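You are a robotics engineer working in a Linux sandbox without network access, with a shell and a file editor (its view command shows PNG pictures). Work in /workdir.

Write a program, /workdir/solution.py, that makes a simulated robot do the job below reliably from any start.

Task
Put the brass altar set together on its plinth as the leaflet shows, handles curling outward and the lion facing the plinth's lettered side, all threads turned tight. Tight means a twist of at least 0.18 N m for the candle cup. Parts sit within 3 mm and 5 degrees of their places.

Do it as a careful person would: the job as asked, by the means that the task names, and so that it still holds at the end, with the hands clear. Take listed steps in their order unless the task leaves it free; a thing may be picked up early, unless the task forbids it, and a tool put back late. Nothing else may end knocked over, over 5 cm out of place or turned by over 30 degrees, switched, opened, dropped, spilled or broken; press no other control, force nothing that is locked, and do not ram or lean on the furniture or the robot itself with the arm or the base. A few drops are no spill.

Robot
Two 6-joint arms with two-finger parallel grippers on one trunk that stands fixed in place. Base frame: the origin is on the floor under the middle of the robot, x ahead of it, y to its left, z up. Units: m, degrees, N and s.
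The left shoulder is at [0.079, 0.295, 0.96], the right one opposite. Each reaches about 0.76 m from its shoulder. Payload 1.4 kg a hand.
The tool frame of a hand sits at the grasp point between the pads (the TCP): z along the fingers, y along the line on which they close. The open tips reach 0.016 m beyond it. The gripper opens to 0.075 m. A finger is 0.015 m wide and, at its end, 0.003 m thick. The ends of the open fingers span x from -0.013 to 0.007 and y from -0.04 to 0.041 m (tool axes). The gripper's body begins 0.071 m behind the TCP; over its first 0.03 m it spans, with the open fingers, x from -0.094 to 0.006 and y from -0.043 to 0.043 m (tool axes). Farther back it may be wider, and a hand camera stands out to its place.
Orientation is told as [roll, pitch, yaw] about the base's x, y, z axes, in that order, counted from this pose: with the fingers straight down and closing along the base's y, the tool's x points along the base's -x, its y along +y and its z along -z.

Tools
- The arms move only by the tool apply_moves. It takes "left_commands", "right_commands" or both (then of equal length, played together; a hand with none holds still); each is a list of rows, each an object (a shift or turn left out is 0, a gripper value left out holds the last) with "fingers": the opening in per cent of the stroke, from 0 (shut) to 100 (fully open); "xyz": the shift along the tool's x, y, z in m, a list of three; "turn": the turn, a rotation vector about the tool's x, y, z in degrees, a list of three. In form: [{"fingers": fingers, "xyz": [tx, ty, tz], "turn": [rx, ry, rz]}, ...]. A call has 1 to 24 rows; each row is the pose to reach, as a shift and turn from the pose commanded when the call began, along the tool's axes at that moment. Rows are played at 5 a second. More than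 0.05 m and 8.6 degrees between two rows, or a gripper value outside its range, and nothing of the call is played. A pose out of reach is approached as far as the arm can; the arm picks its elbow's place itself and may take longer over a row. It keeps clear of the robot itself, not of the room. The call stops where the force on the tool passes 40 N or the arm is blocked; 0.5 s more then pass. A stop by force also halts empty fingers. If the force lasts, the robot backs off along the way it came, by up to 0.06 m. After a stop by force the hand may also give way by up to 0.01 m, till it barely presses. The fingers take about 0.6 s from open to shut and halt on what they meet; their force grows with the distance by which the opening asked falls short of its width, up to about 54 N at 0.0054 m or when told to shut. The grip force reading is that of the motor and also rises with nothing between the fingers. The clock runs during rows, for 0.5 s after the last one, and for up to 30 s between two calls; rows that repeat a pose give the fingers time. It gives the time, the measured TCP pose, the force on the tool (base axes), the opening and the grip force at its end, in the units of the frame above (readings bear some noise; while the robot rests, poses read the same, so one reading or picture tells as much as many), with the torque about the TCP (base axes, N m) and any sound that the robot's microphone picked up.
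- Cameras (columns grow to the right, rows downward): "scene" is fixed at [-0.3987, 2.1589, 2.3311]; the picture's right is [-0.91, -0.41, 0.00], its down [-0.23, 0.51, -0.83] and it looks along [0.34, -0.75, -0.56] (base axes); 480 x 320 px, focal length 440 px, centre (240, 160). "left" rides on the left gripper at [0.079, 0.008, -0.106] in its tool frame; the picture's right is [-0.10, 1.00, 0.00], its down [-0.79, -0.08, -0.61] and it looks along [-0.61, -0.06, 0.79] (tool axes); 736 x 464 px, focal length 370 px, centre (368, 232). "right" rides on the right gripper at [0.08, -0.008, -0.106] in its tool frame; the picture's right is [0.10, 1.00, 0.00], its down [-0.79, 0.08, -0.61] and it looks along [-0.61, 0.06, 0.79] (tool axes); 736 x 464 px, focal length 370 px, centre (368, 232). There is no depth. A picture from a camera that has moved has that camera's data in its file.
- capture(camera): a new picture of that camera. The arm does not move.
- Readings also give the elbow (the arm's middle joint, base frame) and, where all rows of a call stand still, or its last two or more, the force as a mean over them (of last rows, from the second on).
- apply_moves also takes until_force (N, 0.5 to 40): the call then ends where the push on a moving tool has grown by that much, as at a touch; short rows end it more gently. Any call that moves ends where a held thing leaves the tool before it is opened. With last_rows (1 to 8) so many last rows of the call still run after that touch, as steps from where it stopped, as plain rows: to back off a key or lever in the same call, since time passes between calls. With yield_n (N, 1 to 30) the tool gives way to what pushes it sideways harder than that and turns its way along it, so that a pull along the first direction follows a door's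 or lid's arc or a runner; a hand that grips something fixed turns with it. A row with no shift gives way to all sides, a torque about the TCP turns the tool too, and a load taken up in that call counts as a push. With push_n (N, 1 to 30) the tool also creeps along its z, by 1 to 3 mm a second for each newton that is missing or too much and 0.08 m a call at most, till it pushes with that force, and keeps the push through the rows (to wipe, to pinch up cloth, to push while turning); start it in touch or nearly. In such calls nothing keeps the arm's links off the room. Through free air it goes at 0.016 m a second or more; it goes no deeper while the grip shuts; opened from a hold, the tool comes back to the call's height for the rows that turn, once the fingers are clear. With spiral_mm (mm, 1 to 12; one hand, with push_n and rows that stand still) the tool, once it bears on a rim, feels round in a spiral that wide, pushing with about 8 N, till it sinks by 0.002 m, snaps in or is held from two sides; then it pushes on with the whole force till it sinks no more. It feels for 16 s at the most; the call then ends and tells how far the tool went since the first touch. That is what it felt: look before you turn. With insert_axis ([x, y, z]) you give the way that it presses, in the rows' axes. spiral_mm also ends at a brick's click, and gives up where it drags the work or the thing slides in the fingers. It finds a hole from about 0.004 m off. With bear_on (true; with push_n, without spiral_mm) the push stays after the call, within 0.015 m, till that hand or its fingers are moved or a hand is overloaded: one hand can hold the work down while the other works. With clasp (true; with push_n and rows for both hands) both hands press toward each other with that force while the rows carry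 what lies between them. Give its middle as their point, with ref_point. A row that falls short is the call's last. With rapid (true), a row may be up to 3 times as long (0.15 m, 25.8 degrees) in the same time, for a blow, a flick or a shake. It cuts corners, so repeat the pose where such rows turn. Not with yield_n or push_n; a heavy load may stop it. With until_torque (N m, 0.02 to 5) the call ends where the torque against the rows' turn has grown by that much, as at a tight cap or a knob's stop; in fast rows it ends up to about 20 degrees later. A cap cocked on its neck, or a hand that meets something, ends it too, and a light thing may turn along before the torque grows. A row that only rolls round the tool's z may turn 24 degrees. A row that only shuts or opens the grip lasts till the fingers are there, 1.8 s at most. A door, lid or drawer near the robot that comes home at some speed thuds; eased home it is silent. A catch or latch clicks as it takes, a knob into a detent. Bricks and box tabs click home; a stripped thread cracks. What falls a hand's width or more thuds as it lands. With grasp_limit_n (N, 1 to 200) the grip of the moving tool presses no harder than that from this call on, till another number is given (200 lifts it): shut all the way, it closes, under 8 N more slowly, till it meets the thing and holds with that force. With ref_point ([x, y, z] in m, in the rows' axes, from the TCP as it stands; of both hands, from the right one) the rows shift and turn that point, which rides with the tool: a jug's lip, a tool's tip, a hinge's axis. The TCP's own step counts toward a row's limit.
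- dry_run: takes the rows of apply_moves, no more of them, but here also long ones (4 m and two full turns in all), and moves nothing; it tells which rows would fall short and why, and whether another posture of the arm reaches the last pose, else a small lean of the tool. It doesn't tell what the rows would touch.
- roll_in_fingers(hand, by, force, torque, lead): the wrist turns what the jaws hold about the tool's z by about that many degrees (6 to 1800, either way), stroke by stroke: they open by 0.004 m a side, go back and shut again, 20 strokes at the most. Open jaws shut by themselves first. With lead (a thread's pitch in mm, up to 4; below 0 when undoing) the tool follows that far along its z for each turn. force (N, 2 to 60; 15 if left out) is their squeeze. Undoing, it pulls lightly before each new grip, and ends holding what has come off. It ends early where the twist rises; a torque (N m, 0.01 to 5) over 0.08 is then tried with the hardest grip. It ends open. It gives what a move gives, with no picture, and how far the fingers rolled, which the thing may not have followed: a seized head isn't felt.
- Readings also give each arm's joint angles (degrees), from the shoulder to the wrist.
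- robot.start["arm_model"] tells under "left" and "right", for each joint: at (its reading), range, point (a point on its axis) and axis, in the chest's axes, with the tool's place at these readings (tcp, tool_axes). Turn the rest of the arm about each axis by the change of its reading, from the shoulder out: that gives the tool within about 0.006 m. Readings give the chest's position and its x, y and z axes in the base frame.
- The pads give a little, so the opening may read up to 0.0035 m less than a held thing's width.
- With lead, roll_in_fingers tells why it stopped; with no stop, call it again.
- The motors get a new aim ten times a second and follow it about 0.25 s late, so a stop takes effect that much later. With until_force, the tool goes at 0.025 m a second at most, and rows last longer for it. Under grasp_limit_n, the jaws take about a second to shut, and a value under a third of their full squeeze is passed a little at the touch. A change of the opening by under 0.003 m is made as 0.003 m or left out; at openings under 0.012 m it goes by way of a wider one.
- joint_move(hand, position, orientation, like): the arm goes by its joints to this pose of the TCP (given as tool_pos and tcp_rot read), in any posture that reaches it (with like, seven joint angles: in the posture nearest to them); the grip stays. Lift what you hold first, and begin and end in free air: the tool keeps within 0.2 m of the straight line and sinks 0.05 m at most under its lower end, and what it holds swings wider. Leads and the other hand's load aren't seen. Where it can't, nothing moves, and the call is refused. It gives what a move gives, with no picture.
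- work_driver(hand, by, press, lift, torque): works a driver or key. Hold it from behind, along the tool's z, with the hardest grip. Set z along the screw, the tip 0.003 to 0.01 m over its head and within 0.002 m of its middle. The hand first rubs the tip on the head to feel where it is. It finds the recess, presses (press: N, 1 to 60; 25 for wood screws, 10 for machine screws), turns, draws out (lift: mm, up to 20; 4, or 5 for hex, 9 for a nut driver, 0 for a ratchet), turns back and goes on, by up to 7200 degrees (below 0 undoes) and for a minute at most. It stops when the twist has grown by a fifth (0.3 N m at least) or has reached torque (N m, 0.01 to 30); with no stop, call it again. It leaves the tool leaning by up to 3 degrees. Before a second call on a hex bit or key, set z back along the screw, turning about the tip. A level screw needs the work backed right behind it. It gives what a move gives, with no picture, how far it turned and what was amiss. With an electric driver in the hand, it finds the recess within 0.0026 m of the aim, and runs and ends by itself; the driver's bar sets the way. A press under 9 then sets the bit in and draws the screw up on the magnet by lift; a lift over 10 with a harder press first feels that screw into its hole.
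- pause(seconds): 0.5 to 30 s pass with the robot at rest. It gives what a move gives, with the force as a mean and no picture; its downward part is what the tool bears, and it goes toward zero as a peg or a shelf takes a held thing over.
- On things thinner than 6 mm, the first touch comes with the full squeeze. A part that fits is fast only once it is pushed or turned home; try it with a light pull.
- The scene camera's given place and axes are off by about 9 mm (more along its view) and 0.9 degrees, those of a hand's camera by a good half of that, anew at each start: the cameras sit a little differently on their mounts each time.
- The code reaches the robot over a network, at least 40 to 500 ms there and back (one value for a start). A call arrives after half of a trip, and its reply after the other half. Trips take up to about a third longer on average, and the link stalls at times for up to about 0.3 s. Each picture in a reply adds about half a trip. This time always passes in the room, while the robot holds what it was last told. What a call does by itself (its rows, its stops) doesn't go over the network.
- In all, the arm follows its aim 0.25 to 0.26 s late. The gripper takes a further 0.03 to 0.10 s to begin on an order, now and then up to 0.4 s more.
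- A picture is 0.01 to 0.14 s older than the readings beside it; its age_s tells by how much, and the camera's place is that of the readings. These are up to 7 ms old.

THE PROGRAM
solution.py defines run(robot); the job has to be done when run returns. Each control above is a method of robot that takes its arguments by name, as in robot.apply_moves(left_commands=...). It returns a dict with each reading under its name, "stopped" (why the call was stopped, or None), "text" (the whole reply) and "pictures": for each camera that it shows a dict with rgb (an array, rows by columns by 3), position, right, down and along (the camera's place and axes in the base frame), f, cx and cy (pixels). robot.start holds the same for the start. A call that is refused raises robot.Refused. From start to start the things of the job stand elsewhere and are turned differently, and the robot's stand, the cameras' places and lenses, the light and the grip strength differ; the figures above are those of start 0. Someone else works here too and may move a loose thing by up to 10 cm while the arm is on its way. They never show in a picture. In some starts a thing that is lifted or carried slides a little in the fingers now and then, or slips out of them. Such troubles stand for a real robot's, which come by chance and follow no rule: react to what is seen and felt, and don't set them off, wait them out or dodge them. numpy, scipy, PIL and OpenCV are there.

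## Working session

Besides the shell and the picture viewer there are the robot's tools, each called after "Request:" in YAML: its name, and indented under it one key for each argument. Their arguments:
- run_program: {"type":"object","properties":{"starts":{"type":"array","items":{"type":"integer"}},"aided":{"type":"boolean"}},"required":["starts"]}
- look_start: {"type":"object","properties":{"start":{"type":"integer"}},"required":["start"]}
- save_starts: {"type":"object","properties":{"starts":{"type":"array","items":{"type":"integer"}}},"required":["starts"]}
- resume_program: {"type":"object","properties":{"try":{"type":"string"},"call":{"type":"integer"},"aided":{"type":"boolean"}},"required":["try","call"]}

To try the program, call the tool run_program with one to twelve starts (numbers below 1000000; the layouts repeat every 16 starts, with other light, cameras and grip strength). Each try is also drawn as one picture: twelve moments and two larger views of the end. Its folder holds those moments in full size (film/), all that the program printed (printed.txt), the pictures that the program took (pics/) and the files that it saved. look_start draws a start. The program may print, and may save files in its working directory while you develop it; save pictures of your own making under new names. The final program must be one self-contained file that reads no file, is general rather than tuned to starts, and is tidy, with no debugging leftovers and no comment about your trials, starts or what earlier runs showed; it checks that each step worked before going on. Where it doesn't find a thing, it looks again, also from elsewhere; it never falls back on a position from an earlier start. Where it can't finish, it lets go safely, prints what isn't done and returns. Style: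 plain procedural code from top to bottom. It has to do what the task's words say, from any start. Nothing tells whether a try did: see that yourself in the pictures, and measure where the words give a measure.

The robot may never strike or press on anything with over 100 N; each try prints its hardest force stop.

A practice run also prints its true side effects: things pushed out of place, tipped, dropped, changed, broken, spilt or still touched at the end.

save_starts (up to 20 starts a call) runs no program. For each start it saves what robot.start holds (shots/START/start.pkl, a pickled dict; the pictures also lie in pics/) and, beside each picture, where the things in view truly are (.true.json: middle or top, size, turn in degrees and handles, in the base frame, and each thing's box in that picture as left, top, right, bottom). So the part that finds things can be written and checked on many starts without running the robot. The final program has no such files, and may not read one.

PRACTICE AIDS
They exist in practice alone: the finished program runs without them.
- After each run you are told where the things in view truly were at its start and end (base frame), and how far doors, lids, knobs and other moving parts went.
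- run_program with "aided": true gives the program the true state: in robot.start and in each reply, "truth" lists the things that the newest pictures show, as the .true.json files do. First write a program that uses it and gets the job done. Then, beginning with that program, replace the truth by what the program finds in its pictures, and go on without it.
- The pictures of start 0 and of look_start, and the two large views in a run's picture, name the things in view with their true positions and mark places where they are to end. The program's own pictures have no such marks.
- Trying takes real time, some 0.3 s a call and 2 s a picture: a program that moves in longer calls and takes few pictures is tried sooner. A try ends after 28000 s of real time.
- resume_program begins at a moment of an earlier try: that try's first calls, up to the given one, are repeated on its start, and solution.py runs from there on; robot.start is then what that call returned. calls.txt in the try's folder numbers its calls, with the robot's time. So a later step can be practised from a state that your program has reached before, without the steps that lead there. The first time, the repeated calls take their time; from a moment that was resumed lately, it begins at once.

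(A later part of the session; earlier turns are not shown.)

```bash
cd /workdir && cat dev/p9_run.py
```

```text
# ---------------------------------------------------------------- recovering


def forget(name):
    trace("forget", name)  # DEV
    for part in with_riders(name):
        del FRAMES[part]


def put_away(hand):
    """Set whatever a hand holds down by feel: on a free spot, else where it was taken from, else straight below."""
    name = held(hand)
    if holds(hand):
        model, turns = FRAMES[name]["model"], turn("z", np.arange(0, 360, 15)) @ pose(world(name)[:3, :3])
        low = apply(turns[0], model["hull"])[:, 2].min() - apply(turns[0], model["centre"])[2]
        spots = free_spots(name, 20) + [STATE["taken_from"]]
        poses = combine(shift(*np.transpose(spots)), shift(z=-low), turns, shift(*-model["centre"]))
        widths = np.full(len(poses), ARMS[hand]["width"])
        costs = stance_costs(hand, tool_for(name, shift(z=0.01) @ poses), widths, name, 0.04)
        costs += np.linalg.norm((poses - world(name))[:, :3, 3], axis=1) + np.arange(len(poses)) / len(poses)
        T = shift(z=table_height() - apply(world(name), model["hull"])[:, 2].min()) @ world(name)
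        if np.isfinite(costs.min()):
            T = poses[costs.argmin()]
            park(other(hand))
            travel(hand, tool_for(name, shift(z=0.04) @ T))
        lower(hand, name, T, 0.028, -0.02)
    put(name, world(name), "table")
    STATE["doubted"].add(name)
    let_go(hand)


def refind_plinth(views):
    """Make sure of the plinth's place, and search for it if it has been moved."""
    riders = with_riders("plinth")
    if sum(lock_on(dict(view), riders) for view in views) > 1 and "plinth" not in STATE["doubted"]:
        return
    sightings = sight_plinth(views)
    if sightings:
        seen = np.median([T for _, T in sightings], 0)
        put("plinth", shift(*seen[:2, 3], table_height()) @ turn("z", heading(seen[:, 0])), "table")
        fit([dict(view) for view, _ in sightings], riders, {"plinth": ON_TABLE}, (6.0, 4.0, 2.5, 1.6), 0.4)


def confirm(views, name, T):
    """Whether a part is to be seen at or near a pose; if so it is taken to be there."""
    frame = FRAMES.get(name)
    add_frame(name, "table", inverse(world("table")) @ T, PARTS[name])
    share, count, _ = best_fit(views, name, [T], 4 * ANYHOW)
    trace("  confirm", name, share, count)  # DEV
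    if share > 0.7 and count > 40:
        put(name, world(name), "table")
        return True
    FRAMES.pop(name)
    FRAMES.update({name: frame} if frame else {})
    return False


def review(views):
    """Check every part against a round of views, and search them for those that are not where they were."""
    refind_plinth(views)
    trusted = [name for name in known() if name not in STATE["doubted"]]
    views = [view for view in views if lock_on(view, trusted + PLINTH)]
    if not views:
        return False
    free = {"plinth": LYING, **{name: looseness(name) for name in known()}}
    found = fit(views, known() + PLINTH, free, (2.5, 1.6, 1.0), 0.3)
    trace("review", len(views), " ".join("%s %.2f/%d" % (n, f[0], f[1]) for n, f in found.items()))  # DEV
    STATE["doubted"].update(name for name in known() if amiss(found, name))
    for name in PARTS:
        if name in FRAMES and name in STATE["doubted"]:
            if confirm(views, name, world(name)):
                STATE["doubted"].discard(name)
            else:
                STATE["last_seen"][name] = centre_of(name)
                forget(name)
        if not seated(name) and PLACES[name][0] in FRAMES:
            if name not in FRAMES and confirm(views, name, goal_of(name)) and height_over_place(name) < -0.004:
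                forget(name)
            if name in FRAMES and sits_well(name):
                count_as_seated(name)
    identify(views)
    for name in known():
        if FRAMES[name]["parent"] == "table":
            lay_down(name)
    STATE["doubted"].clear()
    return not missing()


def uncover():
    """Set aside a loose part that lies where a missing one was last seen."""
    spots = [spot for name, spot in STATE["last_seen"].items() if name not in FRAMES]
    clear_away(part for part in known() if FRAMES[part]["parent"] == "table"
               and any(np.hypot(*(centre_of(part) - spot)[:2]) < 0.08 for spot in spots))


def survey():
    """Look over the whole table: from where the hands stand, then from other places each time."""
    attempt, sought = STATE["surveys"], missing()
    STATE["surveys"] += 1
    nudge_all(SIDES, -np.array([FRAMES[hand]["drift"] for hand in SIDES]))
    for hand in SIDES:
        if held(hand):
            put_away(hand)
        move_fingers(hand, STROKE)
    if not review([look(hand) for hand in SIDES] + look_round("left", attempt) + look_round("right", attempt)):
        if sought:
            uncover()
        raise Setback("the %s cannot be found" % (" and the ".join(missing()) or "plinth"))


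# ---------------------------------------------------------------- the job


def carry_out(name, move):
    """Take a part and carry it as far as one planned move goes."""
    hand = move["grip"]["hand"]
    trace("MOVE", name, hand, move["to"], move["cost"], 1e3 * move["grip"]["width"], 180 - lean(world(name) @ move["grip"]["grasp"]), 180 - lean(move["pose"] @ move["grip"]["grasp"]))  # DEV
    if held(hand) != name:
        take(name, move["grip"])
    if move["to"] == "table":
        set_down(hand, name, move["pose"])
    elif move["to"] == "other hand":
        park(other(hand))
        travel(hand, tool_for(name, move["pose"]))
        check_held([hand], name)
        take(name, move["taker"])
    else:
        seat(hand, name, move["pose"])


def clear_away(parts):
    """Set the first of these parts aside that can be moved, or else something that sits loosely on it."""
    for base in parts:
        loose = [part for part in ("ash cup", "lid", "handle 2", "handle 1") if part in with_riders(base)]
        for part in dict.fromkeys([base] + loose):
            move = plan(part, taking_costs(part))
            if np.isfinite(move["cost"]) and STATE["cleared"].count(part) < 2:
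                trace("CLEAR", part)  # DEV
                STATE["cleared"].append(part)
                carry_out(part, move)
                return True
    return False


def make_way(name):
    """Draw a part that no grip can take to a handier place, or clear away what hinders. Tells whether it did."""
    hand, T, pull = drawing_stroke(name)
    if not (hand and can_take(name, shift(*pull) @ world(name))):
        if clear_away(part for part in neighbours(name) if without(part, can_take, name, world(name))):
            return True
    if not hand:
        return clear_away(part for part in neighbours(name)
                          if not seated(part) or without(part, drawing_stroke, name)[0])
    trace("DRAW", name, hand, 180 - lean(T), pull * 1e3, apply(world(name), MODELS[PARTS[name]]["centre"]) * 1e3)  # DEV
    draw_nearer(name, hand, T, pull)
    return True


def unfinished():
    return [name for name in PARTS if not seated(name) or PARTS[name] == "candle cup" and name not in STATE["tight"]]


def next_step():
    """Do the next thing that the leaflet asks for, or first fetch a part that it would put out of reach."""
    left, holding = unfinished(), [held(hand) for hand in SIDES if held(hand)]
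    checkpoint(left[0], globals())  # DEV
    if holding not in ([], left[:1]) or any(held(hand) and not holds(hand) for hand in SIDES):
        return survey()
    if seated(left[0]):
        return screw_tight(left[0])
    for k, name in enumerate(left):
        if k and not holding and not seated(name) and past_front(name):
            move = plan_ahead(name, left[:k])
            if move and np.isfinite(move["cost"]):
                return carry_out(name, move)
            if move and make_way(name):
                return None
    move = plan(left[0])
    if np.isfinite(move["cost"]):
        carry_out(left[0], move)
    elif holding or not make_way(left[0]):
        raise Lost(left[0], "cannot be brought to its place from where it seems to be")


def get_bearings(robot):
    """Calibrate from a round of views, taken anew from elsewhere where that fails. Tells whether it worked."""
    for attempt in range(4):
        FRAMES.clear()
        set_up_arms(robot)
        try:
            for hand in SIDES:
                move_fingers(hand, STROKE)
            calibrate(look_round("left", attempt) + look_round("right", attempt))
            pair_off()
            return True
        except Exception as trouble:
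            trace("SETBACK", traceback.format_exc())  # DEV
            print("Setback:", trouble)
    return False


def assemble():
    """Work through the leaflet, looking the table over anew whenever something is in doubt, and at the end."""
    setbacks, unsure = [], False
    for _ in range(90):
        try:
            if unsure or missing() or STATE["doubted"] or not unfinished():
                survey()
                unsure = False
                if not unfinished():
                    return
            else:
                next_step()
        except Exception as trouble:
            trace("SETBACK", trouble if isinstance(trouble, Setback) else traceback.format_exc())  # DEV
            print("Setback:", trouble)
            setbacks.append(unfinished()[:1])
            if isinstance(trouble, Lost):
                STATE["doubted"].add(trouble.name)
            unsure = unsure or not isinstance(trouble, Setback) or setbacks.count(setbacks[-1]) % 3 == 0
            if len(setbacks) > 20 or setbacks.count(setbacks[-1]) > 12:
                return


def withdraw():
    """Set down what the hands still hold, and draw both arms back."""
    for action, hand in [(put_away, hand) for hand in SIDES if held(hand)] + [(park, hand) for hand in SIDES]:
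        try:
            action(hand)
        except Exception as trouble:
            print("Setback:", trouble)


def run(robot):
    build_models()
    STATE.update(failures=[], cleared=[], last_seen={}, tight=set(), doubted=set(), surveys=0,
                 random=np.random.default_rng(0))
    robot = Spy(robot)  # DEV
    if resumed(robot, globals()): experiment(globals()) or assemble()  # DEV
    else:  # DEV
     if get_bearings(robot):  # DEV
        assemble()  # DEV
    #FINAL if get_bearings(robot):
    #FINAL     assemble()
    withdraw()
    print("Not done: " + ", ".join(unfinished()) if unfinished() else "The altar set is put together.")
```

```bash
cd /workdir && cat dev/p7_plan.py
```

```text
# ---------------------------------------------------------------- grasps and plans

BACK_OFF = 0.055
REGRASP_COST, HANDOVER_COST = 1.0, 1.6
CUP_WIDTH, CUP_ROOM = 0.0295, 0.042
DRAW = 0.036


def about_axis(step=15, span=360):
    return turn("z", np.arange(0, span, step))


# For each kind of part, in mm: the point between the pads, frames whose y the fingers may close along, the width there
# (None for a bent stem), the places (x, z) on the pads that may take it, and a cost for grips that hold less well.
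SIDEWAYS = turn("z", np.array([90, 270]))
GRIPS = {
    "censer": [((0, 0, 88), about_axis(), 57, [(0, 7)], 0),
               ((0, 0, 58), combine(about_axis(180), shift(0.052), about_axis(180)), 14.8, [(0, 10)], 1.2),
               ((0, 0, 10), combine(turn("z", LEG_HEADINGS), shift(0.032), about_axis(45)), 11.5, [(0, 8)], 1.4)],
    "ash cup": [((0, 0, 40), np.eye(4), 58, [(0, 12), (3.5, 14)], 0),
                ((0, 0, 18), np.eye(4), 45, [(0, 7)], 0.1)],
    "handle": [((0.1, 0, 23), SIDEWAYS, None, [(0, 12), (4, 14)], 0.05),
               ((-2, 0, 36), SIDEWAYS, None, [(0, 12)], 0.1),
               ((-5, 0, 44), SIDEWAYS, None, [(0, 12)], 0.1),
               ((-6.3, 0, 52), SIDEWAYS, None, [(0, 12), (4, 14)], 0.05),
               ((-6, 0, 56), about_axis(180), 14, [(0, 8)], 0),
               ((-1, 0, 32), about_axis(180), 14, [(0, 8)], 0.05),
               ((8, 0, 78), about_axis(180), 15, [(0, 9)], 0.2)],
    "lid": [((0, -2, 53), SIDEWAYS, 20, [(0, 5)], 0),
            ((0, 0, 9.5), about_axis(), 58, [(2.5, 11.5)], 0.4)],
    "candlestick": [((0, 0, 83), about_axis(span=90), 15.6, [(0, 7)], 0),
                    ((0, 0, 102), about_axis(span=90), 24, [(0, 7)], 0.45),
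                    ((0, 0, 57), about_axis(span=90), 25, [(0, 7)], 0.25)],
    "drip pan": [((0, 0, 10), np.eye(4), 23.8, [(0, 11), (3, 13)], 0),
                 ((0, 0, 6.5), np.eye(4), 72, [(0, 9)], 1.0)],
    "candle cup": [((0, 0, 25), np.eye(4), 29.5, [(0, 7), (2, 11)], 0),
                   ((0, 0, 18.5), turn("x", 90), 37, [(0, 8), (0, 18)], 0.6)],
}


def opening_for(width):
    return min(STROKE, width + (0.016 if width > 0.012 else 0.008))


def snug(kind, centre, tools):
    """Tool poses on a bent stem, turned and shifted as the closing fingers align it, and their widths in mm."""
    T = centre @ turn("y", np.arange(-22, 23, 2))[:, None] @ tools
    x, y, z = np.moveaxis(apply(inverse(T), MODELS[kind]["p"]) / MM, -1, 0)
    back, front, inner = (np.interp(z, *np.array(FINGER)[:, [0, k]].T) for k in (1, 2, 3))
    plus, minus = (np.where((x > back) & (x < front) & (z < 16), k * y - inner, 0).max(-1) for k in (1, -1))
    best = (plus + minus).argmin(0), np.arange(len(tools))
    T, widths = T[best] @ shift(y=(plus - minus)[best] / 2 * MM), np.round((plus + minus)[best])
    return T[widths < 10.5], widths[widths < 10.5]


def grasps_of(kind):
    """Tool poses in a part's frame at which the hand clears it, with their widths and costs."""
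    model, grasps = MODELS[kind], []
    if "grasps" in model:
        return model["grasps"]
    pitches = turn("y", np.arange(0, 181, 5 if kind in ("ash cup", "drip pan", "candle cup") else 10))
    for point, frames, nominal, spots, cost in GRIPS[kind]:
        for x, z in spots:
            centre = shift(*np.array(point) * MM)
            T = combine(frames, pitches, about_axis(180), shift(-x * MM, 0, -z * MM))
            T, widths = (centre @ T, np.full(len(T), nominal)) if nominal else snug(kind, centre, T)
            for width in np.unique(widths):
                some, wide = T[widths == width], opening_for(width * MM)
                for opening, back, least in [(width * MM, 0, -1.6)] + [(wide, back, 0.8) for back in (0, 0.012, 0.03)]:
                    points, radii, extra = hand_spheres(opening)
                    room = model_distance(model, apply(some @ shift(z=-back), points).reshape(-1, 3))
                    some = some[(room.reshape(-1, len(radii)) - radii - 0.5 * extra * (least > 0)).min(1) > least * MM]
                extra = 0.04 * max(0, z - 10) + (0 if nominal else 0.08 * max(0, width - 7))
                grasps += [(grasp, width * MM, cost + extra) for grasp in some]
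    model["grasps"] = [np.array(column) for column in zip(*grasps)]
    return model["grasps"]


def grasps_on(name):
    """The grasps of a part's kind, at an infinite cost where something that sits on it is in the way or may fall.

    The ash cup and the lid are as wide as what they sit on, and would take the squeeze."""
    tools, widths, costs = grasps_of(PARTS[name])
    points, radii, extra = hand_spheres(opening_for(widths.max()))
    riders = set(with_riders(name)) - {name}
    room = room_from_things(apply(world(name) @ tools, points), radii + extra, riders, furniture=False)
    dearest = 0 if riders & {"ash cup", "lid"} else 1 if riders else np.inf
    return tools, widths, np.where((room.min(1) > 0) & (costs < dearest), costs, np.inf)


def lift_for(name):
    """How far a part is raised once it is gripped."""
    return max(0.025, seated(name) * (PLACES[name][2] + 0.015))


def stance_costs(hand, tools, widths, name, lift):
    """What it costs a hand to come to each of the tool poses from behind, and to leave it upward."""
    costs = np.full(len(tools), np.inf)
    index = np.nonzero(solve_joints(hand, tools)[1] > 3)[0]
    T = tools[index]
    q, margin = solve_joints(hand, np.stack([T, T @ shift(z=-0.02), T @ shift(z=-BACK_OFF), shift(z=lift) @ T], 1))
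    for width in np.unique(widths[index]):
        chosen = np.nonzero((widths[index] == width) & (margin.min(1) > 3))[0]
        for k in np.array_split(chosen, len(chosen) // 300 + 1) if len(chosen) else []:
            room = clearance(hand, q[k].reshape(-1, 6), opening_for(width), None, [name], False).reshape(-1, 4).min(1)
            cost = 1.5 * np.exp((3 - margin[k].min(1)) / 5) + 1.5 * np.exp(-np.maximum(room, -0.002) / 0.0015)
            costs[index[k]] = np.where(room > -0.0005, cost, np.inf)
    return costs


def station_costs(name, poses, grasps, lift):
    """The cost of holding a part at each pose, for each of its like turns, each hand and each grasp."""
    tools, widths, costs = grasps
    like = symmetries(PARTS[name])
    result = np.full((len(poses), len(like), 2, len(tools)), np.inf)
    T = like[:, None] @ tools
    lowest = apply(poses[0] @ T, [(0.085, 0, -0.118), (-0.044, 0, -0.15)])[..., 2].min(-1)
    usable = np.nonzero(lowest > table_height() + 0.018)
    T = (poses[:, None] @ T[usable]).reshape(-1, 4, 4)
    for side, hand in enumerate(SIDES):
        cost = stance_costs(hand, T, np.tile(widths[usable[1]], len(poses)), name, lift)
        result[:, usable[0], side, usable[1]] = cost.reshape(len(poses), -1) + costs[usable[1]]
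    return result.reshape(len(poses), len(like), -1)


def free_spots(name, count=9):
    """Roomy places on the table, within easy reach, to put a part down on."""
    model = MODELS[PARTS[name]]
    radius = np.linalg.norm((model["hull"] - model["centre"])[:, :None if lean(world(name)) > 30 else 2], axis=1).max()
    spots = np.c_[CELLS[::4, ::4].reshape(-1, 2), np.full(CELLS[::4, ::4, 0].size, table_height())]
    spots = spots[(inside_table(spots) > radius + 0.025) & (np.abs(spots[:, 1]) < 0.52)]
    skins = np.vstack([apply(world(body), FRAMES[body]["model"]["skin"][::2]) for body in obstacles(name)])
    room = cKDTree(skins[:, :2]).query(spots[:, :2])[0] - radius
    reach = np.array([np.linalg.norm(spots[:, :2] - shoulder(hand)[:2, 3], axis=1) for hand in SIDES])
    worth = np.minimum(room, 0.05) - 0.35 * np.abs(reach.min(0) - 0.4) - 0.08 * reach.max(0)
    chosen = []
    for k in np.argsort(-worth):
        if len(chosen) < count and room[k] > 0.012 and all(np.linalg.norm(spots[k] - spot) > 0.08 for spot in chosen):
            chosen.append(spots[k])
    return chosen


def nearest_rest(name):
    like, up = symmetries(PARTS[name])[:, :3, :3], world(name)[2, :3]
    return max(MODELS[PARTS[name]]["rests"], key=lambda rest: (like @ rest[2, :3] @ up).max())


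def with_regrasps(ends, table):
    """Least costs between each grip and the ends by way of putting the part down and taking it anew, and where."""
    costs = ends
    for _ in range(3):
        through = table + REGRASP_COST + (table + costs).min(1, keepdims=True)
        costs = np.minimum(ends, through.min(0))
    return through.min(0), through.argmin(0)


def meeting(name, grips):
    """A pose in the air at which the left and the right hand can both hold a part by these (grasp, width)."""
    a, b = grips[0][0][:3, 2], grips[1][0][:3, 2]
    y = unit(b - a)
    x = unit(np.cross(y, grips[0][0][:3, :2] @ [1, 0.37]))
    middle = pose(np.array([x, y, np.cross(x, y)]).T, (grips[0][0] + grips[1][0])[:3, 3] / 2)
    places = shift(*np.meshgrid([0.34, 0.42, 0.5], [-0.15, 0, 0.12], table_height() + np.array([0.14, 0.21, 0.28])))
    places, slants = places.reshape(-1, 4, 4), np.arange(-50, 51, 25)
    poses = combine(places[inside_table(places[:, :3, 3]) > 0.03], turn("z", slants), turn("x", slants),
                    turn("y", np.arange(0, 360, 20)), inverse(middle))
    costs = 2 * (apply(poses, middle[None, :3, 3])[:, 0, 2] - table_height())
    for hand, (grasp, _) in zip(SIDES, grips):
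        margin = solve_joints(hand, poses @ grasp)[1]
        poses, costs = poses[margin > 6], (costs + 0.3 * ramp(margin, 30, 6))[margin > 6]
    poses, costs = poses[np.argsort(costs)[:150]], np.sort(costs)[:150]
    for hand, (grasp, width) in zip(SIDES, grips):
        k = np.isfinite(costs)
        costs[k] += stance_costs(hand, poses[k] @ grasp, np.full(k.sum(), width), name, 0.01)
    for k in np.argsort(costs)[:6]:
        arms = [arm_spheres(hand, solve_joints(hand, poses[k] @ grasp)[0][None], opening_for(width))
                for hand, (grasp, width) in zip(SIDES, grips)]
        room = room_from_things(apply(poses[k], coarse_skin(PARTS[name])), 0.0, obstacles(name)).min()
        if costs[k] < 2 and room > 0.025 and room_between_arms(*arms[0], *arms[1]).min() > 0:
            return poses[k]
    return None


def best_handover(name, grasps, before, after, bound):
    """The cheapest way to pass a part between the hands: giver's grip, taker's grip and grasp, and the part's pose."""
    tools, widths, _ = grasps
    count, like = len(tools), symmetries(PARTS[name])[::1 + FOLDS[PARTS[name]] // 12]
    total = before[:, None] + after + HANDOVER_COST
    total[:count, :count] = total[count:, count:] = np.inf
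    givers, takers = np.nonzero(total < bound)
    tried = 0
    for k in np.argsort(total[givers, takers])[:6000]:
        giver, taker = givers[k] % count, takers[k] % count
        turned = like @ tools[taker]
        turned = turned[turned[:, :3, 2] @ tools[giver][:3, 2] < 0.3]
        if not len(turned):
            continue
        (mine, r, e), (theirs, s, f) = (hand_spheres(opening_for(widths[n])) for n in (giver, taker))
        apart = np.linalg.norm(apply(turned, theirs)[:, :, None] - apply(tools[giver], mine), axis=3)
        room = (apart - (r + e) - (s + f)[:, None]).min((1, 2))
        if room.max() > 0.004:
            grips = [(tools[giver], widths[giver]), (turned[room.argmax()], widths[taker])]
            T, tried = meeting(name, grips if givers[k] < count else grips[::-1]), tried + 1
            if T is not None:
                return givers[k], takers[k], grips[1][0], T
            if tried > 60:
                break
    return None


def goal_of(name):
    return world(PLACES[name][0]) @ PLACES[name][1]


def taking_costs(name):
    """The cost of each grip on a part as it lies; grips that have failed cost more."""
    costs = station_costs(name, world(name)[None], grasps_on(name), lift_for(name))[0]
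    tools = grasps_of(PARTS[name])[0]
    for failed, hand, grasp in STATE["failures"]:
        near = (np.abs(tools - grasp)[:, :3, 3].max(1) < 0.012) & (np.abs(tools - grasp)[:, :3, :3].max((1, 2)) < 0.4)
        costs = costs + 0.6 * (failed == name) * np.concatenate([near & (side == hand) for side in SIDES])
    return costs


def plan(name, start=None):
    """The first move of the cheapest way to bring a part to its place: who takes it how, and where to.

    With start, the costs of taking it, the first move only sets it down at a better spot."""
    kind, holder, like, aside = PARTS[name], FRAMES[name]["parent"], symmetries(PARTS[name]), start is not None
    grasps = grasps_on(name)
    if holder in SIDES:
        extra = (inverse(FRAMES[name]["rel"]), ARMS[holder]["width"], 0.0)
        grasps = [np.concatenate([column, [value]]) for column, value in zip(grasps, extra)]
        start = np.full((1, 2 * len(grasps[0])), np.inf)
        start[0, len(grasps[0]) * (1 + (holder == "right")) - 1] = 0
    elif not aside:
        start = taking_costs(name)
    count = len(grasps[0])
    narrow = (grasps[0], grasps[1] - 0.003 * (grasps[1] < 0.012), grasps[2])
    goal = station_costs(name, goal_of(name)[None], narrow, PLACES[name][2] + 0.015)[0]
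    goal = goal + np.tile(0.3 * np.abs(lean(grasps[0]) - 145) / 45, 2)
    ends, handover, through = goal.min(0), None, np.full(2 * count, np.inf)
    if aside or (start.min(0) + ends).min() > REGRASP_COST + 0.4:
        rests = [rest for rest in MODELS[kind]["rests"]
                 if lean(rest) < 1 and kind != "handle" or rest is nearest_rest(name) and with_riders(name) == [name]]
        poses = [combine(shift(*np.transpose(free_spots(name))), headings(kind, rest, 20)) for rest in rests]
        stations = np.concatenate([station_costs(name, some, grasps, 0.025) for some in poses])
        poses, table = np.concatenate(poses), stations.min(1)
        through, spot = with_regrasps(ends, table)
        before, after = np.minimum(start.min(0), with_regrasps(start.min(0), table)[0]), np.minimum(ends, through)
        handover = best_handover(name, grasps, before, after, (start.min(0) + (through if aside else after)).min())
        if handover:
            ends = np.where(np.arange(2 * count) == handover[0], HANDOVER_COST + after[handover[1]], np.inf)
            through, spot = with_regrasps(ends, table)
    ends = ends + (np.inf if aside else 0)
    total = start.min(0) + np.minimum(ends, through)
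    n = total.argmin()
    turned = like[start[:, n].argmin()]
    move = dict(cost=total[n], grip=grip_of(grasps, n, turned))
    if through[n] < ends[n]:
        return dict(move, to="table", pose=poses[spot[n]] @ like[stations[spot[n], :, n].argmin()] @ inverse(turned))
    if handover:
        taker = dict(grip_of(grasps, handover[1], turned), grasp=turned @ handover[2])
        return dict(move, to="other hand", pose=handover[3] @ inverse(turned), taker=taker)
    return dict(move, to="place", pose=goal_of(name) @ like[goal[:, n].argmin()] @ inverse(turned))


def grip_of(grasps, n, turned):
    side, k = divmod(n, len(grasps[0]))
    return dict(hand=list(SIDES)[side], grasp=turned @ grasps[0][k], width=grasps[1][k], listed=grasps[0][k])


def past_front(name):
    """Whether a part lies farther back than the plinth's lettered side, where the set can stand in the way."""
    return apply(inverse(world("plinth")), world(name)[:3, 3])[1] > -0.06


def neighbours(name):
    """The parts on the table, on the plinth or on a part itself that may keep the hands from it, the nearest first."""
    reach = {"table": 0.13, "plinth": 0.3 * past_front(name), name: 0.3 * (name in ("censer", "ash cup"))}
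    apart = {part: gap(world(part), world(name))[0] for part in known() if part != name}
    return [part for part in sorted(apart, key=apart.get) if apart[part] < reach.get(FRAMES[part]["parent"], 0)]


def can_take(name, T):
    return np.isfinite(station_costs(name, T[None], grasps_on(name), 0.025).min())


def without(absent, function, *arguments):
    """What a function would give, were a part and all that sits on it not there."""
    frames = snapshot()
    for part in with_riders(absent):
        del FRAMES[part]
    result = function(*arguments)
    roll_back(frames)
    return result


def plan_ahead(name, earlier):
    """A move that fetches a part which the earlier parts, once in place, would leave hard to take; or None.

    Its cost is infinite where the part can be taken neither now nor then."""
    now, frames = taking_costs(name), snapshot()
    for part in earlier:
        put(part, goal_of(part), PLACES[part][0])
    later = taking_costs(name).min()
    FRAMES.update({"former " + part: frames[part] for part in earlier})
    move = plan(name, now) if later > min(now.min() + 0.7, 1.2) else None
    for part in earlier:
        del FRAMES["former " + part]
    roll_back(frames)
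    if not np.isfinite(min(now.min(), later)):
        return dict(cost=np.inf)
    return move if move and np.isfinite(move["cost"]) else None


def pressing_poses(hand, name, azimuth):
    """Poses at which shut fingers, pointing toward an azimuth, rest on the far side of a part; and their costs."""
    model, W, (points, radii, _) = MODELS[PARTS[name]], world(name), hand_spheres(0)
    tilt, roll, past = (x.ravel() for x in np.meshgrid(np.arange(25, 76, 5), np.arange(-105, 106, 15), [12, 18, 24]))
    tools = shift(*apply(W, model["centre"])) @ turn("z", azimuth) @ shift(x=past * MM) @ leaning(0, tilt, roll)
    tools = tools @ shift(z=-0.016)
    near = solve_joints(hand, shift(z=0.02) @ tools)[1] > 3
    tools, costs = tools[near], (0.02 * tilt - 0.04 * past)[near]
    for _ in range(45):
        gaps = model_distance(model, apply(inverse(W) @ tools, points).reshape(-1, 3)).reshape(-1, len(radii)) - radii
        tools[gaps.min(1) < 0, 2, 3] += MM
    touching = (gaps.min(1) < 1.5 * MM) & (points[gaps.argmin(1), 2] > -0.02)
    return tools[touching], costs[touching]


def drawing_stroke(name):
    """A hand, its pose with shut fingers on top of a low part, and the shift that draws it to a handier place."""
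    model, W, best = MODELS[PARTS[name]], world(name), (np.inf, None, None, None)
    centre, rolls = apply(W, model["centre"]), FOLDS[PARTS[name]] > 4 and abs(W[2, 2]) < 0.5
    for hand in SIDES if apply(W, model["hull"])[:, 2].max() < table_height() + 0.07 else ():
        for azimuth in heading(centre - shoulder(hand)[:3, 3]) + np.arange(-90, 91, 15):
            tools, costs = pressing_poses(hand, name, azimuth)
            pull = apply(turn("z", azimuth), [-DRAW, 0, 0])
            stations = np.array([shift(z=0.02), shift(z=-0.005), shift(*pull - 0.005 * UP)])
            q, margin = solve_joints(hand, stations @ tools[:, None])
            good = margin.min(1) > 2
            good[good] = clearance(hand, q[good].reshape(-1, 6), 0, None, [name], False).reshape(-1, 3).min(1) > 0
            there = shift(*pull) @ W
            skin = apply(there, model["skin"])
            free = room_from_things(skin, 0.0, obstacles(name), False).min() > 0.003 and inside_table(skin).min() > 0.02
            if free and good.any():
                k = np.nonzero(good)[0][costs[good].argmin()]
                cost = costs[k] + min(station_costs(name, there[None], grasps_of(PARTS[name]), 0.025).min(), 2) \
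                    + 30 * min(np.linalg.norm((there - shoulder(side))[:2, 3]) for side in SIDES) \
                    + 2 * rolls * abs(np.sin(2 * np.radians(azimuth - heading(W[:, 2]))))
                best = min(best, (cost, hand, tools[k], pull), key=lambda stroke: stroke[0])
    return best[1:]


def seated(name):
    return name in FRAMES and FRAMES[name]["parent"] == PLACES[name][0]


def pair_off():
    """Of two like loose parts, the one farther along the plinth's x goes to the place on that side."""
    for first in [name for name in PARTS if name.endswith("1")]:
        second = first[:-1] + "2"
        if all(name in FRAMES and FRAMES[name]["parent"] == "table" for name in (first, second)):
            if (inverse(world("plinth")) @ (world(first) - world(second)))[0, 3] < 0:
                FRAMES[first], FRAMES[second] = FRAMES[second], FRAMES[first]


def best_stroke(name):
    """The best clockwise stroke round a cup: the hand, its first pose from the cup's foot, the stroke's angle, and
    the angle at which the hand comes and goes."""
    best, foot = (-np.inf, None, None, None, None), shift(*goal_of(name)[:3, 3])
    for hand in SIDES:
        azimuths = heading((foot - shoulder(hand))[:3, 3]) + np.arange(128, -129, -4)
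        for tilt in range(0, 81, 10):
            tools = shift(z=0.0275) @ leaning(azimuths, tilt) @ shift(z=-0.007)
            q, margin = solve_joints(hand, foot @ tools)
            free = (margin > 7) & (clearance(hand, q, opening_for(CUP_ROOM), None, [name], False) > 0.002)
            costs = stance_costs(hand, foot @ tools, np.full(len(tools), CUP_ROOM), name, 0.0)
            failed = sum((part, side) == (name, hand) and abs(lean(grasp) - lean(tools[0])) < 1
                         for part, side, grasp in STATE["failures"])
            for first, last in np.nonzero(np.diff(np.r_[0, free, 0]))[0].reshape(-1, 2):
                entry = np.argmin(costs[first:last] + 0.001 * np.arange(last - first))
                worth = min(4 * (last - first), 190) - 0.5 * tilt - 30 * costs[first + entry] - 25 * failed
                if last - first > 4:
                    best = max(best, (worth, hand, tools[first], 4 * (last - first - 1), 4 * entry), key=lambda s: s[0])
    return best[1:]


def watching_pose(hand, target, tools):
    """Where a hand's camera sees a target point well, across the other hand's view and clear of its tool poses."""
    worker, lens = other(hand), FRAMES[hand + " camera"]["rel"][:3, 3]
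    there, sizes = arm_spheres(worker, solve_joints(worker, tools)[0], STROKE, carried(worker))
    turns = leaning(*np.meshgrid(np.arange(0, 360, 15), np.arange(0, 91, 15), np.arange(-90, 91, 30)))
    poses = combine(shift(*target), turns, pose(p=-lens - np.outer([0.21, 0.25, 0.3, 0.36], [-0.36, 0, 0.93])))
    q, margin = solve_joints(hand, poses)
    poses, q = poses[margin > 10], q[margin > 10]
    rays = apply(poses, lens[None])[:, 0] - target
    costs = 1.2 * (unit(rays) @ unit(apply(tools[0], FRAMES[worker + " camera"]["rel"][:3, 3]) - target)) ** 2
    costs += 4 * np.linalg.norm(rays, axis=1) + 1.5 * np.maximum(0.45 - unit(rays)[:, 2], 0)
    sight = target + unit(rays)[:, None] * np.arange(0.04, 0.2, 0.01)[:, None]
    room = np.minimum(room_from_things(sight, 0.0, obstacles(*PLINTH), False),
                      room_between(sight, 0.0, there[0], sizes))
    costs, tried = costs + 1.2 * ramp(room.min(1), 0.02, -0.005), 0
    for k in np.argsort(costs)[:400]:
        points, radii = arm_spheres(hand, q[k][None], ARMS[hand]["opening"])
        if room_between_arms(points, radii, there, sizes).min() > 0.02 \
                and clearance(hand, q[k][None], ARMS[hand]["opening"], mind_other=False)[0] > 0.02:
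            trace("  watch", costs[k], np.linalg.norm(rays[k]), unit(rays[k]), room[k].min())  # DEV
            tried += 1
            if find_path(hand, poses[k]) is not None:
                return poses[k]
            if tried > 5:
                break
    return None
```

```bash
cd /workdir && cat dev/p8_skills.py
```

```text
# ---------------------------------------------------------------- watching the work

NEARBY = np.eye(6) * np.radians(0.45) ** 2
IN_HAND = spread(2.5, 1.5, 2.5, 2.5, 4, 2.5)
LYING = spread(3, 3, 0.5, 0.6, 0.6, 2.5)
SEATED = spread(0.7, 0.7, 0.5, 0.5, 0.5, 1.5)
ANYHOW = spread(2.5, 2.5, 2.5, 2.5, 2.5, 4)


def looseness(name):
    """How far a thing may be from where it is thought to be."""
    parent = FRAMES[name]["parent"]
    return IN_HAND if parent in SIDES else LYING if parent == "table" else SEATED


def search(views, ground, focus, cov, scale):
    """Bring the looking arms, then the part in focus, then the arm that holds it near to what the views show."""
    holder, group = FRAMES[focus]["parent"], with_riders(focus)
    for view in views:
        seek([view], ground, {view["hand"]: NEARBY}, scale, 300, 5)
    seek([view for view in views if view["hand"] == holder] or views, group, {focus: cov}, 2 * scale, 400, 6)
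    if holder in SIDES and len(views) > 1:
        seek(views, ground + group, {holder: NEARBY}, scale, 300, 5)


def observe(hands, focus, wide=False, cov=None):
    """Correct the looking arms and the things in sight by fresh pictures. Returns what fit does.

    A wide look starts from several guesses and keeps the one that agrees best."""
    views, cov = [look(hand) for hand in hands], looseness(focus) if cov is None else cov
    dump(views, focus, (wide, cov), globals())  # DEV
    near = [name for name in known() if np.linalg.norm((world(name) - world(focus))[:3, 3]) < 0.22]
    ground = [name for name in near if lineage(name)[-1] == "table" and focus not in lineage(name)]
    free = {**{hand: NEARBY for hand in hands}, **{name: looseness(name) for name in ground}, focus: cov}
    before, results = snapshot(), []
    for scale in (0, 0.6, 1.0, 2.0) if wide else (0,):
        roll_back(before)
        if scale >= 1:
            nudge_all(hands, -np.array([FRAMES[hand]["drift"] for hand in hands]))
        if scale:
            search(views, ground + PLINTH, focus, cov, scale)
        found = fit(views, ground + with_riders(focus) + PLINTH, free, (4.0, 2.5, 1.6, 1.0))
        strain = sum(FRAMES[name]["drift"] @ np.linalg.solve(free[name], FRAMES[name]["drift"]) for name in free)
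        score = agreement(found) + 0.5 * found[focus][0] + 0.3 * found[focus][2] - 0.001 * strain
        results.append((score, found, snapshot()))
        if len(results) > 1 and not any(share < 0.65 and count > 30 for share, count, _ in found.values()):
            break
    _, found, frames = max(results, key=lambda result: result[0])
    roll_back(frames)
    trace("  see", np.array([r[0] for r in results]), " ".join("%s %.2f/%d" % (n, f[0], f[1]) for n, f in found.items() if f[1]), *[np.degrees(FRAMES[h]["drift"]) for h in hands], FRAMES[focus]["drift"] * [1e3, 1e3, 1e3, 57, 57, 57])  # DEV
    snap(views, focus, globals())  # DEV
    return found


def amiss(found, name, least=40):
    """Whether a fit had enough of a thing in view to tell that it is not there, nor what sits on it."""
    riders = [share for part, (share, count, _) in found.items() if name in lineage(part)[1:] and count > 25]
    return name in found and found[name][1] > least and max(riders + [found[name][0]]) < 0.45


def make_sure(hands, name, base=None, wide=False, cov=None):
    """Observe a part. It is lost, or what it is to sit on, if a second and wider look misses it too."""
    before = snapshot()
    for wider in (wide, True):
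        found = observe(hands, name, wider, cov)
        if not amiss(found, name, 10) and not amiss(found, base):
            return
        roll_back(before)
    raise Lost(name if amiss(found, name, 10) else base, "is not where it should be")


def watch(hand, target, tools):
    """Bring the other hand's camera to see where a hand works. Returns the hands that can look."""
    T = watching_pose(other(hand), target, np.array(tools))
    if T is None:
        return [hand]
    travel(other(hand), T)
    return [hand, other(hand)]


# ---------------------------------------------------------------- taking and releasing


def holds(hand):
    return abs(ARMS[hand]["opening"] - ARMS[hand]["width"]) < 0.0055 and ARMS[hand]["opening"] > 0.002


def approach(hand, name, aim, width):
    """Bring open fingers round a part; aim gives the tool's pose for the part as it is seen."""
    move_fingers(hand, opening_for(width))
    travel(hand, aim() @ shift(z=-BACK_OFF))
    for back in (BACK_OFF, 0.024):
        settle(hand, aim() @ shift(z=-back), 0.004)
        before = aim()
        make_sure([hand], name, wide=back == BACK_OFF)
        if gap(before, aim())[0] > 0.008:
            raise Setback("the %s is not quite where it was" % name)
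    for back in (0.018, 0.006):
        settle(hand, aim() @ shift(z=-back), 0.0015, 2)
    settle(hand, aim(), 0.0012, 3)
    trace("grasp error", to_twist(inverse(aim()) @ world(hand)) * [1e3, 1e3, 1e3, 57, 57, 57])  # DEV


def grip_on(hand, name, width):
    ARMS[hand]["width"] = width
    move_fingers(hand, 0)
    trace("closed", 1e3 * ARMS[hand]["opening"], 1e3 * width, STATE["reply"][hand + "_grasp_force"])  # DEV
    if not holds(hand):
        let_go(hand)
        raise Setback("the fingers did not close on the %s" % name)
    ARMS[hand]["width"] = max(width, ARMS[hand]["opening"])


def take(name, grip):
    """Grip a part, from where it lies or from the other hand."""
    hand, grasp, giver, lift = grip["hand"], grip["grasp"], FRAMES[name]["parent"], lift_for(name)
    if giver not in SIDES:
        park(other(hand))
    STATE["failures"].append((name, hand, grip["listed"]))
    approach(hand, name, lambda: world(name) @ grasp, grip["width"])
    grip_on(hand, name, grip["width"])
    STATE["failures"].pop()
    T = world(name)
    put(name, shift(*(inverse(world(hand)) @ T @ grasp)[1, 3] * -world(hand)[:3, 1]) @ T, hand)
    if giver in SIDES:
        let_go(giver)
    else:
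        STATE["taken_from"] = np.r_[centre_of(name)[:2], apply(T, FRAMES[name]["model"]["hull"])[:, 2].min()]
        glide(hand, shift(z=lift) @ world(hand), 0.008)
    check_held([hand], name)


def check_held(hands, name):
    """See how a part sits in the fingers of the first hand; a heavy one may have swung round between them."""
    hand, before = hands[0], FRAMES[name]["rel"]
    if not holds(hand):
        raise Lost(name, "has left the fingers")
    try:
        make_sure(hands, name, wide=True)
    except Lost:
        swung = shift(z=0.007) @ turn("y", np.array([-50, -35, -22, -10, 10, 22, 35, 50])) @ shift(z=-0.007)
        if best_fit([look(hand)], name, world(hand) @ swung @ before, 4 * IN_HAND)[0] < 0.6:
            put(name, world(hand) @ before, hand)
            raise
    put(name, world(name), hand)
    distance, degrees = gap(before, FRAMES[name]["rel"])
    if distance > 0.012 or degrees > 9:
        raise Setback("the %s has slid in the fingers" % name)


def let_go(hand):
    """Open the fingers and draw them back."""
    move_fingers(hand, opening_for(ARMS[hand]["width"]))
    start = world(hand)
    glide(hand, start @ shift(z=-0.016), 0.006)
    glide(hand, start @ shift(z=-BACK_OFF))


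def release(hands, name):
    """Let a part go and see where it has come to rest."""
    put(name, world(name), "table")
    let_go(hands[0])
    make_sure(hands, name, wide=True, cov=ANYHOW)
    put(name, world(name), "table")


# ---------------------------------------------------------------- setting down and seating


def tool_for(name, T):
    return T @ inverse(FRAMES[name]["rel"])


def lower(hand, name, T, clear, floor, circles=()):
    """Lower a held part in small steps that keep it over a pose, till the soft arm's lag tells that it bears.

    It is in free air down to the height clear, and goes no deeper than the height floor. Where it bears too high, it
    is led round in circles of these radii."""
    aim, bias, bearing, circles = world(name), 0.0, 0, list(circles)
    ARMS[hand].pop("aimed", None)
    for _ in range(70):
        now, ring = world(name), []
        off, lag = (now - T)[:3, 3], (now - aim)[2, 3] - bias
        free = off[2] > clear and lag < 0.006
        bias, bearing = np.clip(bias + 0.5 * lag * free, -0.003, 0.003), (bearing + 1) * (lag > 0.0028 and not free)
        trace("  lower", off * 1e3, lag * 1e3, gap(now, T)[1], STATE["reply"][hand + "_ft_force"])  # DEV
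        if off[2] < floor or bearing > 1 and (off[2] < 0.0015 or not circles):
            break
        step = 0.0035 if off[2] > clear + 0.01 or 0.006 < off[2] < clear - 0.01 else 0.002
        if free and off[2] < clear + 0.002 and np.hypot(*off[:2]) > 0.0008:
            step = 0.0004
        gain = 0.45 if free else 0.3 if bearing else 0.15
        R = Rotation.from_rotvec(gain * to_twist(T @ inverse(now))[3:]).as_matrix()
        aim = pose(R @ aim[:3, :3], aim[:3, 3] - np.r_[gain * off[:2], step if free else min(step, 0.0045 - lag)])
        if bearing > 1:
            ring = [shift(*apply(turn("z", a), [circles[0], 0, 0])) @ aim for a in range(0, 361, 40)]
            circles.pop(0)
        if play(hand, tool_for(name, np.array(ring + [aim])), heed=0):
            raise Setback("the %s met something on its way down" % name)
    play(hand, [tool_for(name, shift(z=max(lag - 0.001, 0)) @ aim)], heed=0)


def set_down(hand, name, T):
    """Put a held part on the table."""
    travel(hand, tool_for(name, shift(z=0.02) @ T))
    check_held([hand], name)
    lower(hand, name, T, 0.005, -0.006)
    release([hand], name)
    lay_down(name)


def draw_nearer(name, hand, T, pull):
    """Press shut fingers on a low part and draw it over the table."""
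    before = centre_of(name)
    park(other(hand))
    move_fingers(hand, 0)
    travel(hand, shift(z=0.02) @ T)
    settle(hand, shift(z=0.02) @ T, 0.003)
    make_sure([hand], name, wide=True)
    if np.linalg.norm(centre_of(name) - before) > 0.008:
        raise Setback("the %s is not quite where it was" % name)
    STATE["doubted"].add(name)
    lower(hand, hand + " palm", shift(*centre_of(name) - before) @ T, 0.004, -0.005)
    pressed = shift(z=-0.006) @ world(hand)
    play(hand, between(pressed, shift(*pull) @ pressed, 0.003), heed=0)
    glide(hand, shift(z=0.025) @ world(hand), 0.008)
    put(name, shift(*0.75 * pull) @ world(name), "table")


def height_at_rest(name):
    """A candle cup stays on top of its thread until it is screwed down."""
    return 0.005 * (PARTS[name] == "candle cup")


def height_over_place(name):
    return (inverse(goal_of(name)) @ world(name))[2, 3]


def proper_pose(name):
    """A part's place; for a candle cup, at the height that it has reached on its thread."""
    return goal_of(name) @ shift(z=np.clip(height_over_place(name), 0, height_at_rest(name)))


def sits_well(name):
    kind, T = PARTS[name], proper_pose(name)
    centre, like = MODELS[kind]["centre"], T @ symmetries(kind)
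    degrees = lean(inverse(T) @ world(name)) if FOLDS[kind] > 4 else min(gap(world(name), P)[1] for P in like)
    trace("  misfit", name, 1e3 * (apply(world(name), centre) - apply(T, centre)), degrees)  # DEV
    return np.linalg.norm(centre_of(name) - apply(T, centre)) < 0.003 and degrees < 3.5


def count_as_seated(name):
    put(name, proper_pose(name), PLACES[name][0])
    STATE["tight"].discard(name)


def seat(hand, name, T):
    """Lower a held part into its place, feeling for it anew if it stays on the rim, and let it go there.

    The soft arm strays outward as it sinks, so it aims a little short. A part that has entered a shallow seat but is
    kept up by the fingers is left to slide home."""
    parent, _, depth = PLACES[name]
    rel, random = inverse(world(parent)) @ T, STATE["random"]
    rest, miss = height_at_rest(name), 0.0004 * unit((T - shoulder(hand))[:2, 3])

    def aim(height):
        return shift(z=height) @ world(parent) @ rel
    above = tool_for(name, aim(depth + 0.016))
    park(other(hand))
    travel(hand, above)
    hands = watch(hand, aim(depth)[:3, 3], [tool_for(name, aim(depth)), above, tool_for(name, T) @ shift(z=-BACK_OFF)])
    check_held(hands, name)
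    for attempt in range(5):
        settle(hand, tool_for(name, aim(depth + 0.01)), 0.003, 2)
        if not holds(hand):
            raise Lost(name, "has left the fingers")
        make_sure(hands, name, parent)
        lower(hand, name, shift(*random.normal(-miss, 0.0002 * attempt)) @ aim(rest), depth - rest + 0.0012, 0.001,
              circles=(0.0015, 0.002, 0.0027))
        observe(hands, name)
        trace("seated?", (world(name) - aim(rest))[:3, 3] * 1e3, gap(world(name), aim(0))[1])  # DEV
        off = (world(name) - aim(rest))[:3, 3]
        if off[2] < 0.0025 or attempt and off[2] + 0.002 < depth < 0.01:
            break
        miss = np.clip(0.7 * miss + 0.6 * off[:2], -0.0015, 0.0015)
        glide(hand, shift(z=(aim(depth + 0.016) - world(name))[2, 3]) @ world(hand), 0.005)
        check_held(hands, name)
    else:
        raise Setback("the %s does not go into its place" % name)
    release(hands, name)
    trace("PLACED", name)  # DEV
    if not sits_well(name):
        raise Setback("the %s does not sit well" % name)
    count_as_seated(name)


# ---------------------------------------------------------------- screwing

# The twist that counts as tight, in N m: read twice in a row, or once.
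TIGHT, SURELY_TIGHT = 0.26, 0.38
# A stroke is aimed this much too low, so that the candlestick's foot stays down in its frame.
PRESS = 0.004


def twist(hand):
    return STATE["reply"][hand + "_ft_torque"][2]


def eased(start, end):
    """Angles in runs of 24 rows that begin and end gently, so that the soft arm keeps to its way."""
    runs = int(abs(end - start) / 80) + 1
    return start + (end - start) * (np.arange(runs)[:, None] + np.sin(np.arange(1, 25) * np.pi / 48) ** 2) / runs


def round_cup(name, tool, degrees, height=0.0):
    """A tool pose, given from a cup's foot, turned clockwise about the cup and raised."""
    return shift(*goal_of(name)[:3, 3]) @ shift(z=height) @ turn("z", -degrees) @ tool


def angle_from(hand, tool):
    """How far clockwise a hand stands from a tool pose."""
    return (heading(tool[:, 1]) - heading(world(hand)[:, 1]) + 50) % 360 - 50


def swing(hand, name, tool, end):
    """Lead open fingers round a cup, to an angle from that tool pose. Should one ride up on it, lift it off."""
    for poses in round_cup(name, tool, eased(angle_from(hand, tool), end)):
        if play(hand, poses) or (world(hand) - poses[-1])[2, 3] > 0.007:
            play(hand, [shift(z=0.003) @ world(hand)], heed=0)
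            edge_away(hand)
            raise Setback("the %s hand met something on its way round the %s" % (hand, name))
        trace("  swung", 1e3 * (world(hand) - poses[-1])[:3, 3])  # DEV


def tighten(hand, name, idle, room):
    """Turn a gripped cup on in small steps, by room degrees at most.

    Tells whether the twist has grown enough over its idle reading."""
    tool, twists = shift(*-goal_of(name)[:3, 3]) @ world(hand), [0.0]
    for T in round_cup(name, tool, np.arange(2, min(room, 30), 2)):
        glide(hand, T)
        trace("  twist", twist(hand), idle)  # DEV
        twists.append(twist(hand) - idle)
        if twists[-1] > SURELY_TIGHT or min(twists[-2:]) > TIGHT:
            return True
    return False


def screw_tight(name):
    """Turn a cup that rests on its stud down, stroke by stroke, till it is tight."""
    hand, tool, span, entry = best_stroke(name)
    if hand is None:
        raise Setback("no hand can turn the %s" % name)
    trace("SCREW", hand, span, 180 - lean(tool), entry)  # DEV
    park(other(hand))
    STATE["failures"].append((name, hand, tool))
    approach(hand, name, lambda: round_cup(name, tool, entry), CUP_ROOM)
    angles = eased(0, span).ravel()
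    heights = np.r_[1 / 3, 2 / 3, np.ones(len(angles) - 5), 2 / 3, 1 / 3, 0] * -PRESS
    idle, tight = [0.04], False
    for count in range(2400 // span + 3):
        swing(hand, name, tool, 0)
        if count < 2:
            observe([hand], name)
        settle(hand, round_cup(name, tool, 0), 0.0015, 3)
        grip_on(hand, name, CUP_WIDTH)
        if play(hand, round_cup(name, tool, angles, heights), heed=0, until_torque=0.12):
            tight = tighten(hand, name, np.median(idle), span - angle_from(hand, tool))
        else:
            idle.append(twist(hand))
        trace("  stroke", count, idle[-1], STATE["reply"][hand + "_ft_force"], 1e3 * (world(hand) - round_cup(name, tool, span))[:3, 3])  # DEV
        move_fingers(hand, opening_for(CUP_ROOM))
        if tight:
            break
    swing(hand, name, tool, entry)
    let_go(hand)
    put(name, goal_of(name), PLACES[name][0])
    observe([hand], name, cov=spread(0.5, 0.5, 3, 0.5, 0.5, 1))
    trace("SCREWED", name, tight, height_over_place(name) * 1e3)  # DEV
    if not tight or height_over_place(name) > 0.0025:
        raise Setback("the %s is not yet down and tight" % name)
    STATE["failures"].pop()
    STATE["tight"].add(name)
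```

```bash
cd /workdir && cat tmp/t53.py; cat tmp/t54.py; cat tmp/r1.txt; ps aux | grep python | head
```

```text
# random new layouts, planning logic only
import sys; sys.path.insert(0,'tmp')
from mc import *
import mc
pool={n:[] for n in PARTS}
for s in range(16):
    first(s)
    for n in PARTS: pool[n].append(world(n).copy())
for t in range(int(sys.argv[1]),int(sys.argv[2])):
    rng=np.random.default_rng(t); first(t%16); STATE['tight']=set(); STATE['cleared']=[]
    fr={n:FRAMES.pop(n) for n in PARTS}
    put('plinth',shift(*rng.normal(0,0.012,2))@world('plinth')@turn('z',rng.normal(0,4)),'table')
    for n in PARTS:
        k=PARTS[n]
        for _ in range(3000):
            W=pool[n if rng.uniform()<0.7 or n[-1] not in '12' else n[:-1]+'21'[n[-1]=='2']][rng.integers(16)]; c=apply(W,MODELS[k]['centre'])
            rest=max(MODELS[k]['rests'],key=lambda r:(symmetries(k)[:,:3,:3]@r[2,:3]@W[2,:3]).max())
            T=shift(*(c[:2]+rng.normal(0,0.015,2)),table_height())@turn('z',rng.uniform(0,360))@rest
            if overlap_depth(k,T,obstacles())<-0.022 and inside_table(apply(T,MODELS[k]['skin'])).min()>0.02: break
        else: print('no room',n)
        FRAMES[n]=fr[n]; put(n,T,'table')
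    pair_off(); st=state(); LOG.clear(); t0=time.time(); HOOK[0]=None
    ok=flow(50); p=world('plinth')
    if not ok: pickle.dump((unfinished()[0],st),open('tmp/bad/r_%d.pkl'%t,'wb'))
    print(t,ok,round(time.time()-t0),p[:2,3].round(2),round(heading(p[:,0])),' '.join(LOG) if not ok else len(LOG),flush=True)
import sys; sys.path.insert(0,'tmp')
from mc import *
n,st=pickle.load(open(sys.argv[1],'rb')); load(st); n=sys.argv[2]; LOG.clear()
for p in known(): print(p,centre_of(p).round(3),round(lean(world(p))),round(heading(world(p)[:,2])),round(heading(world(p)[:,0])))
print('block',world('block')[:2,3] if 'block' in FRAMES else None, 'leaflet',world('leaflet')[:2,3])
tc=taking_costs(n).min(0); print('take',np.isfinite(tc).sum(),tc.min()); print('plan',plan(n)['cost'],plan(n,taking_costs(n))['cost'], 'draw',drawing_stroke(n)[::2], neighbours(n))
G=grasps_of(PARTS[n])
for k in np.nonzero(np.isfinite(tc))[0][:10]:
    g=grip_of(G,k,np.eye(4)); print(g['hand'],tc[k].round(2),g['width'],(g['grasp'][:3,3]*1e3).round(),g['grasp'][:3,2].round(2),180-lean(world(n)@g['grasp']))
60 True 108 [0.46 0.08] -87 19
61 True 29 [0.55 0.11] -85 15
62 True 6 [0.49 0.18] -92 12
63 True 12 [0.51 0.16] -96 13
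64 True 19 [0.57 0.15] -95 14
agent     7285  0.0  0.0   7696  3256 ?        S    16:45   0:00 timeout 570 python3 tmp/t53.py 60 100
agent     7375  0.0  0.0   4320  2624 ?        S    16:49   0:00 grep python
```

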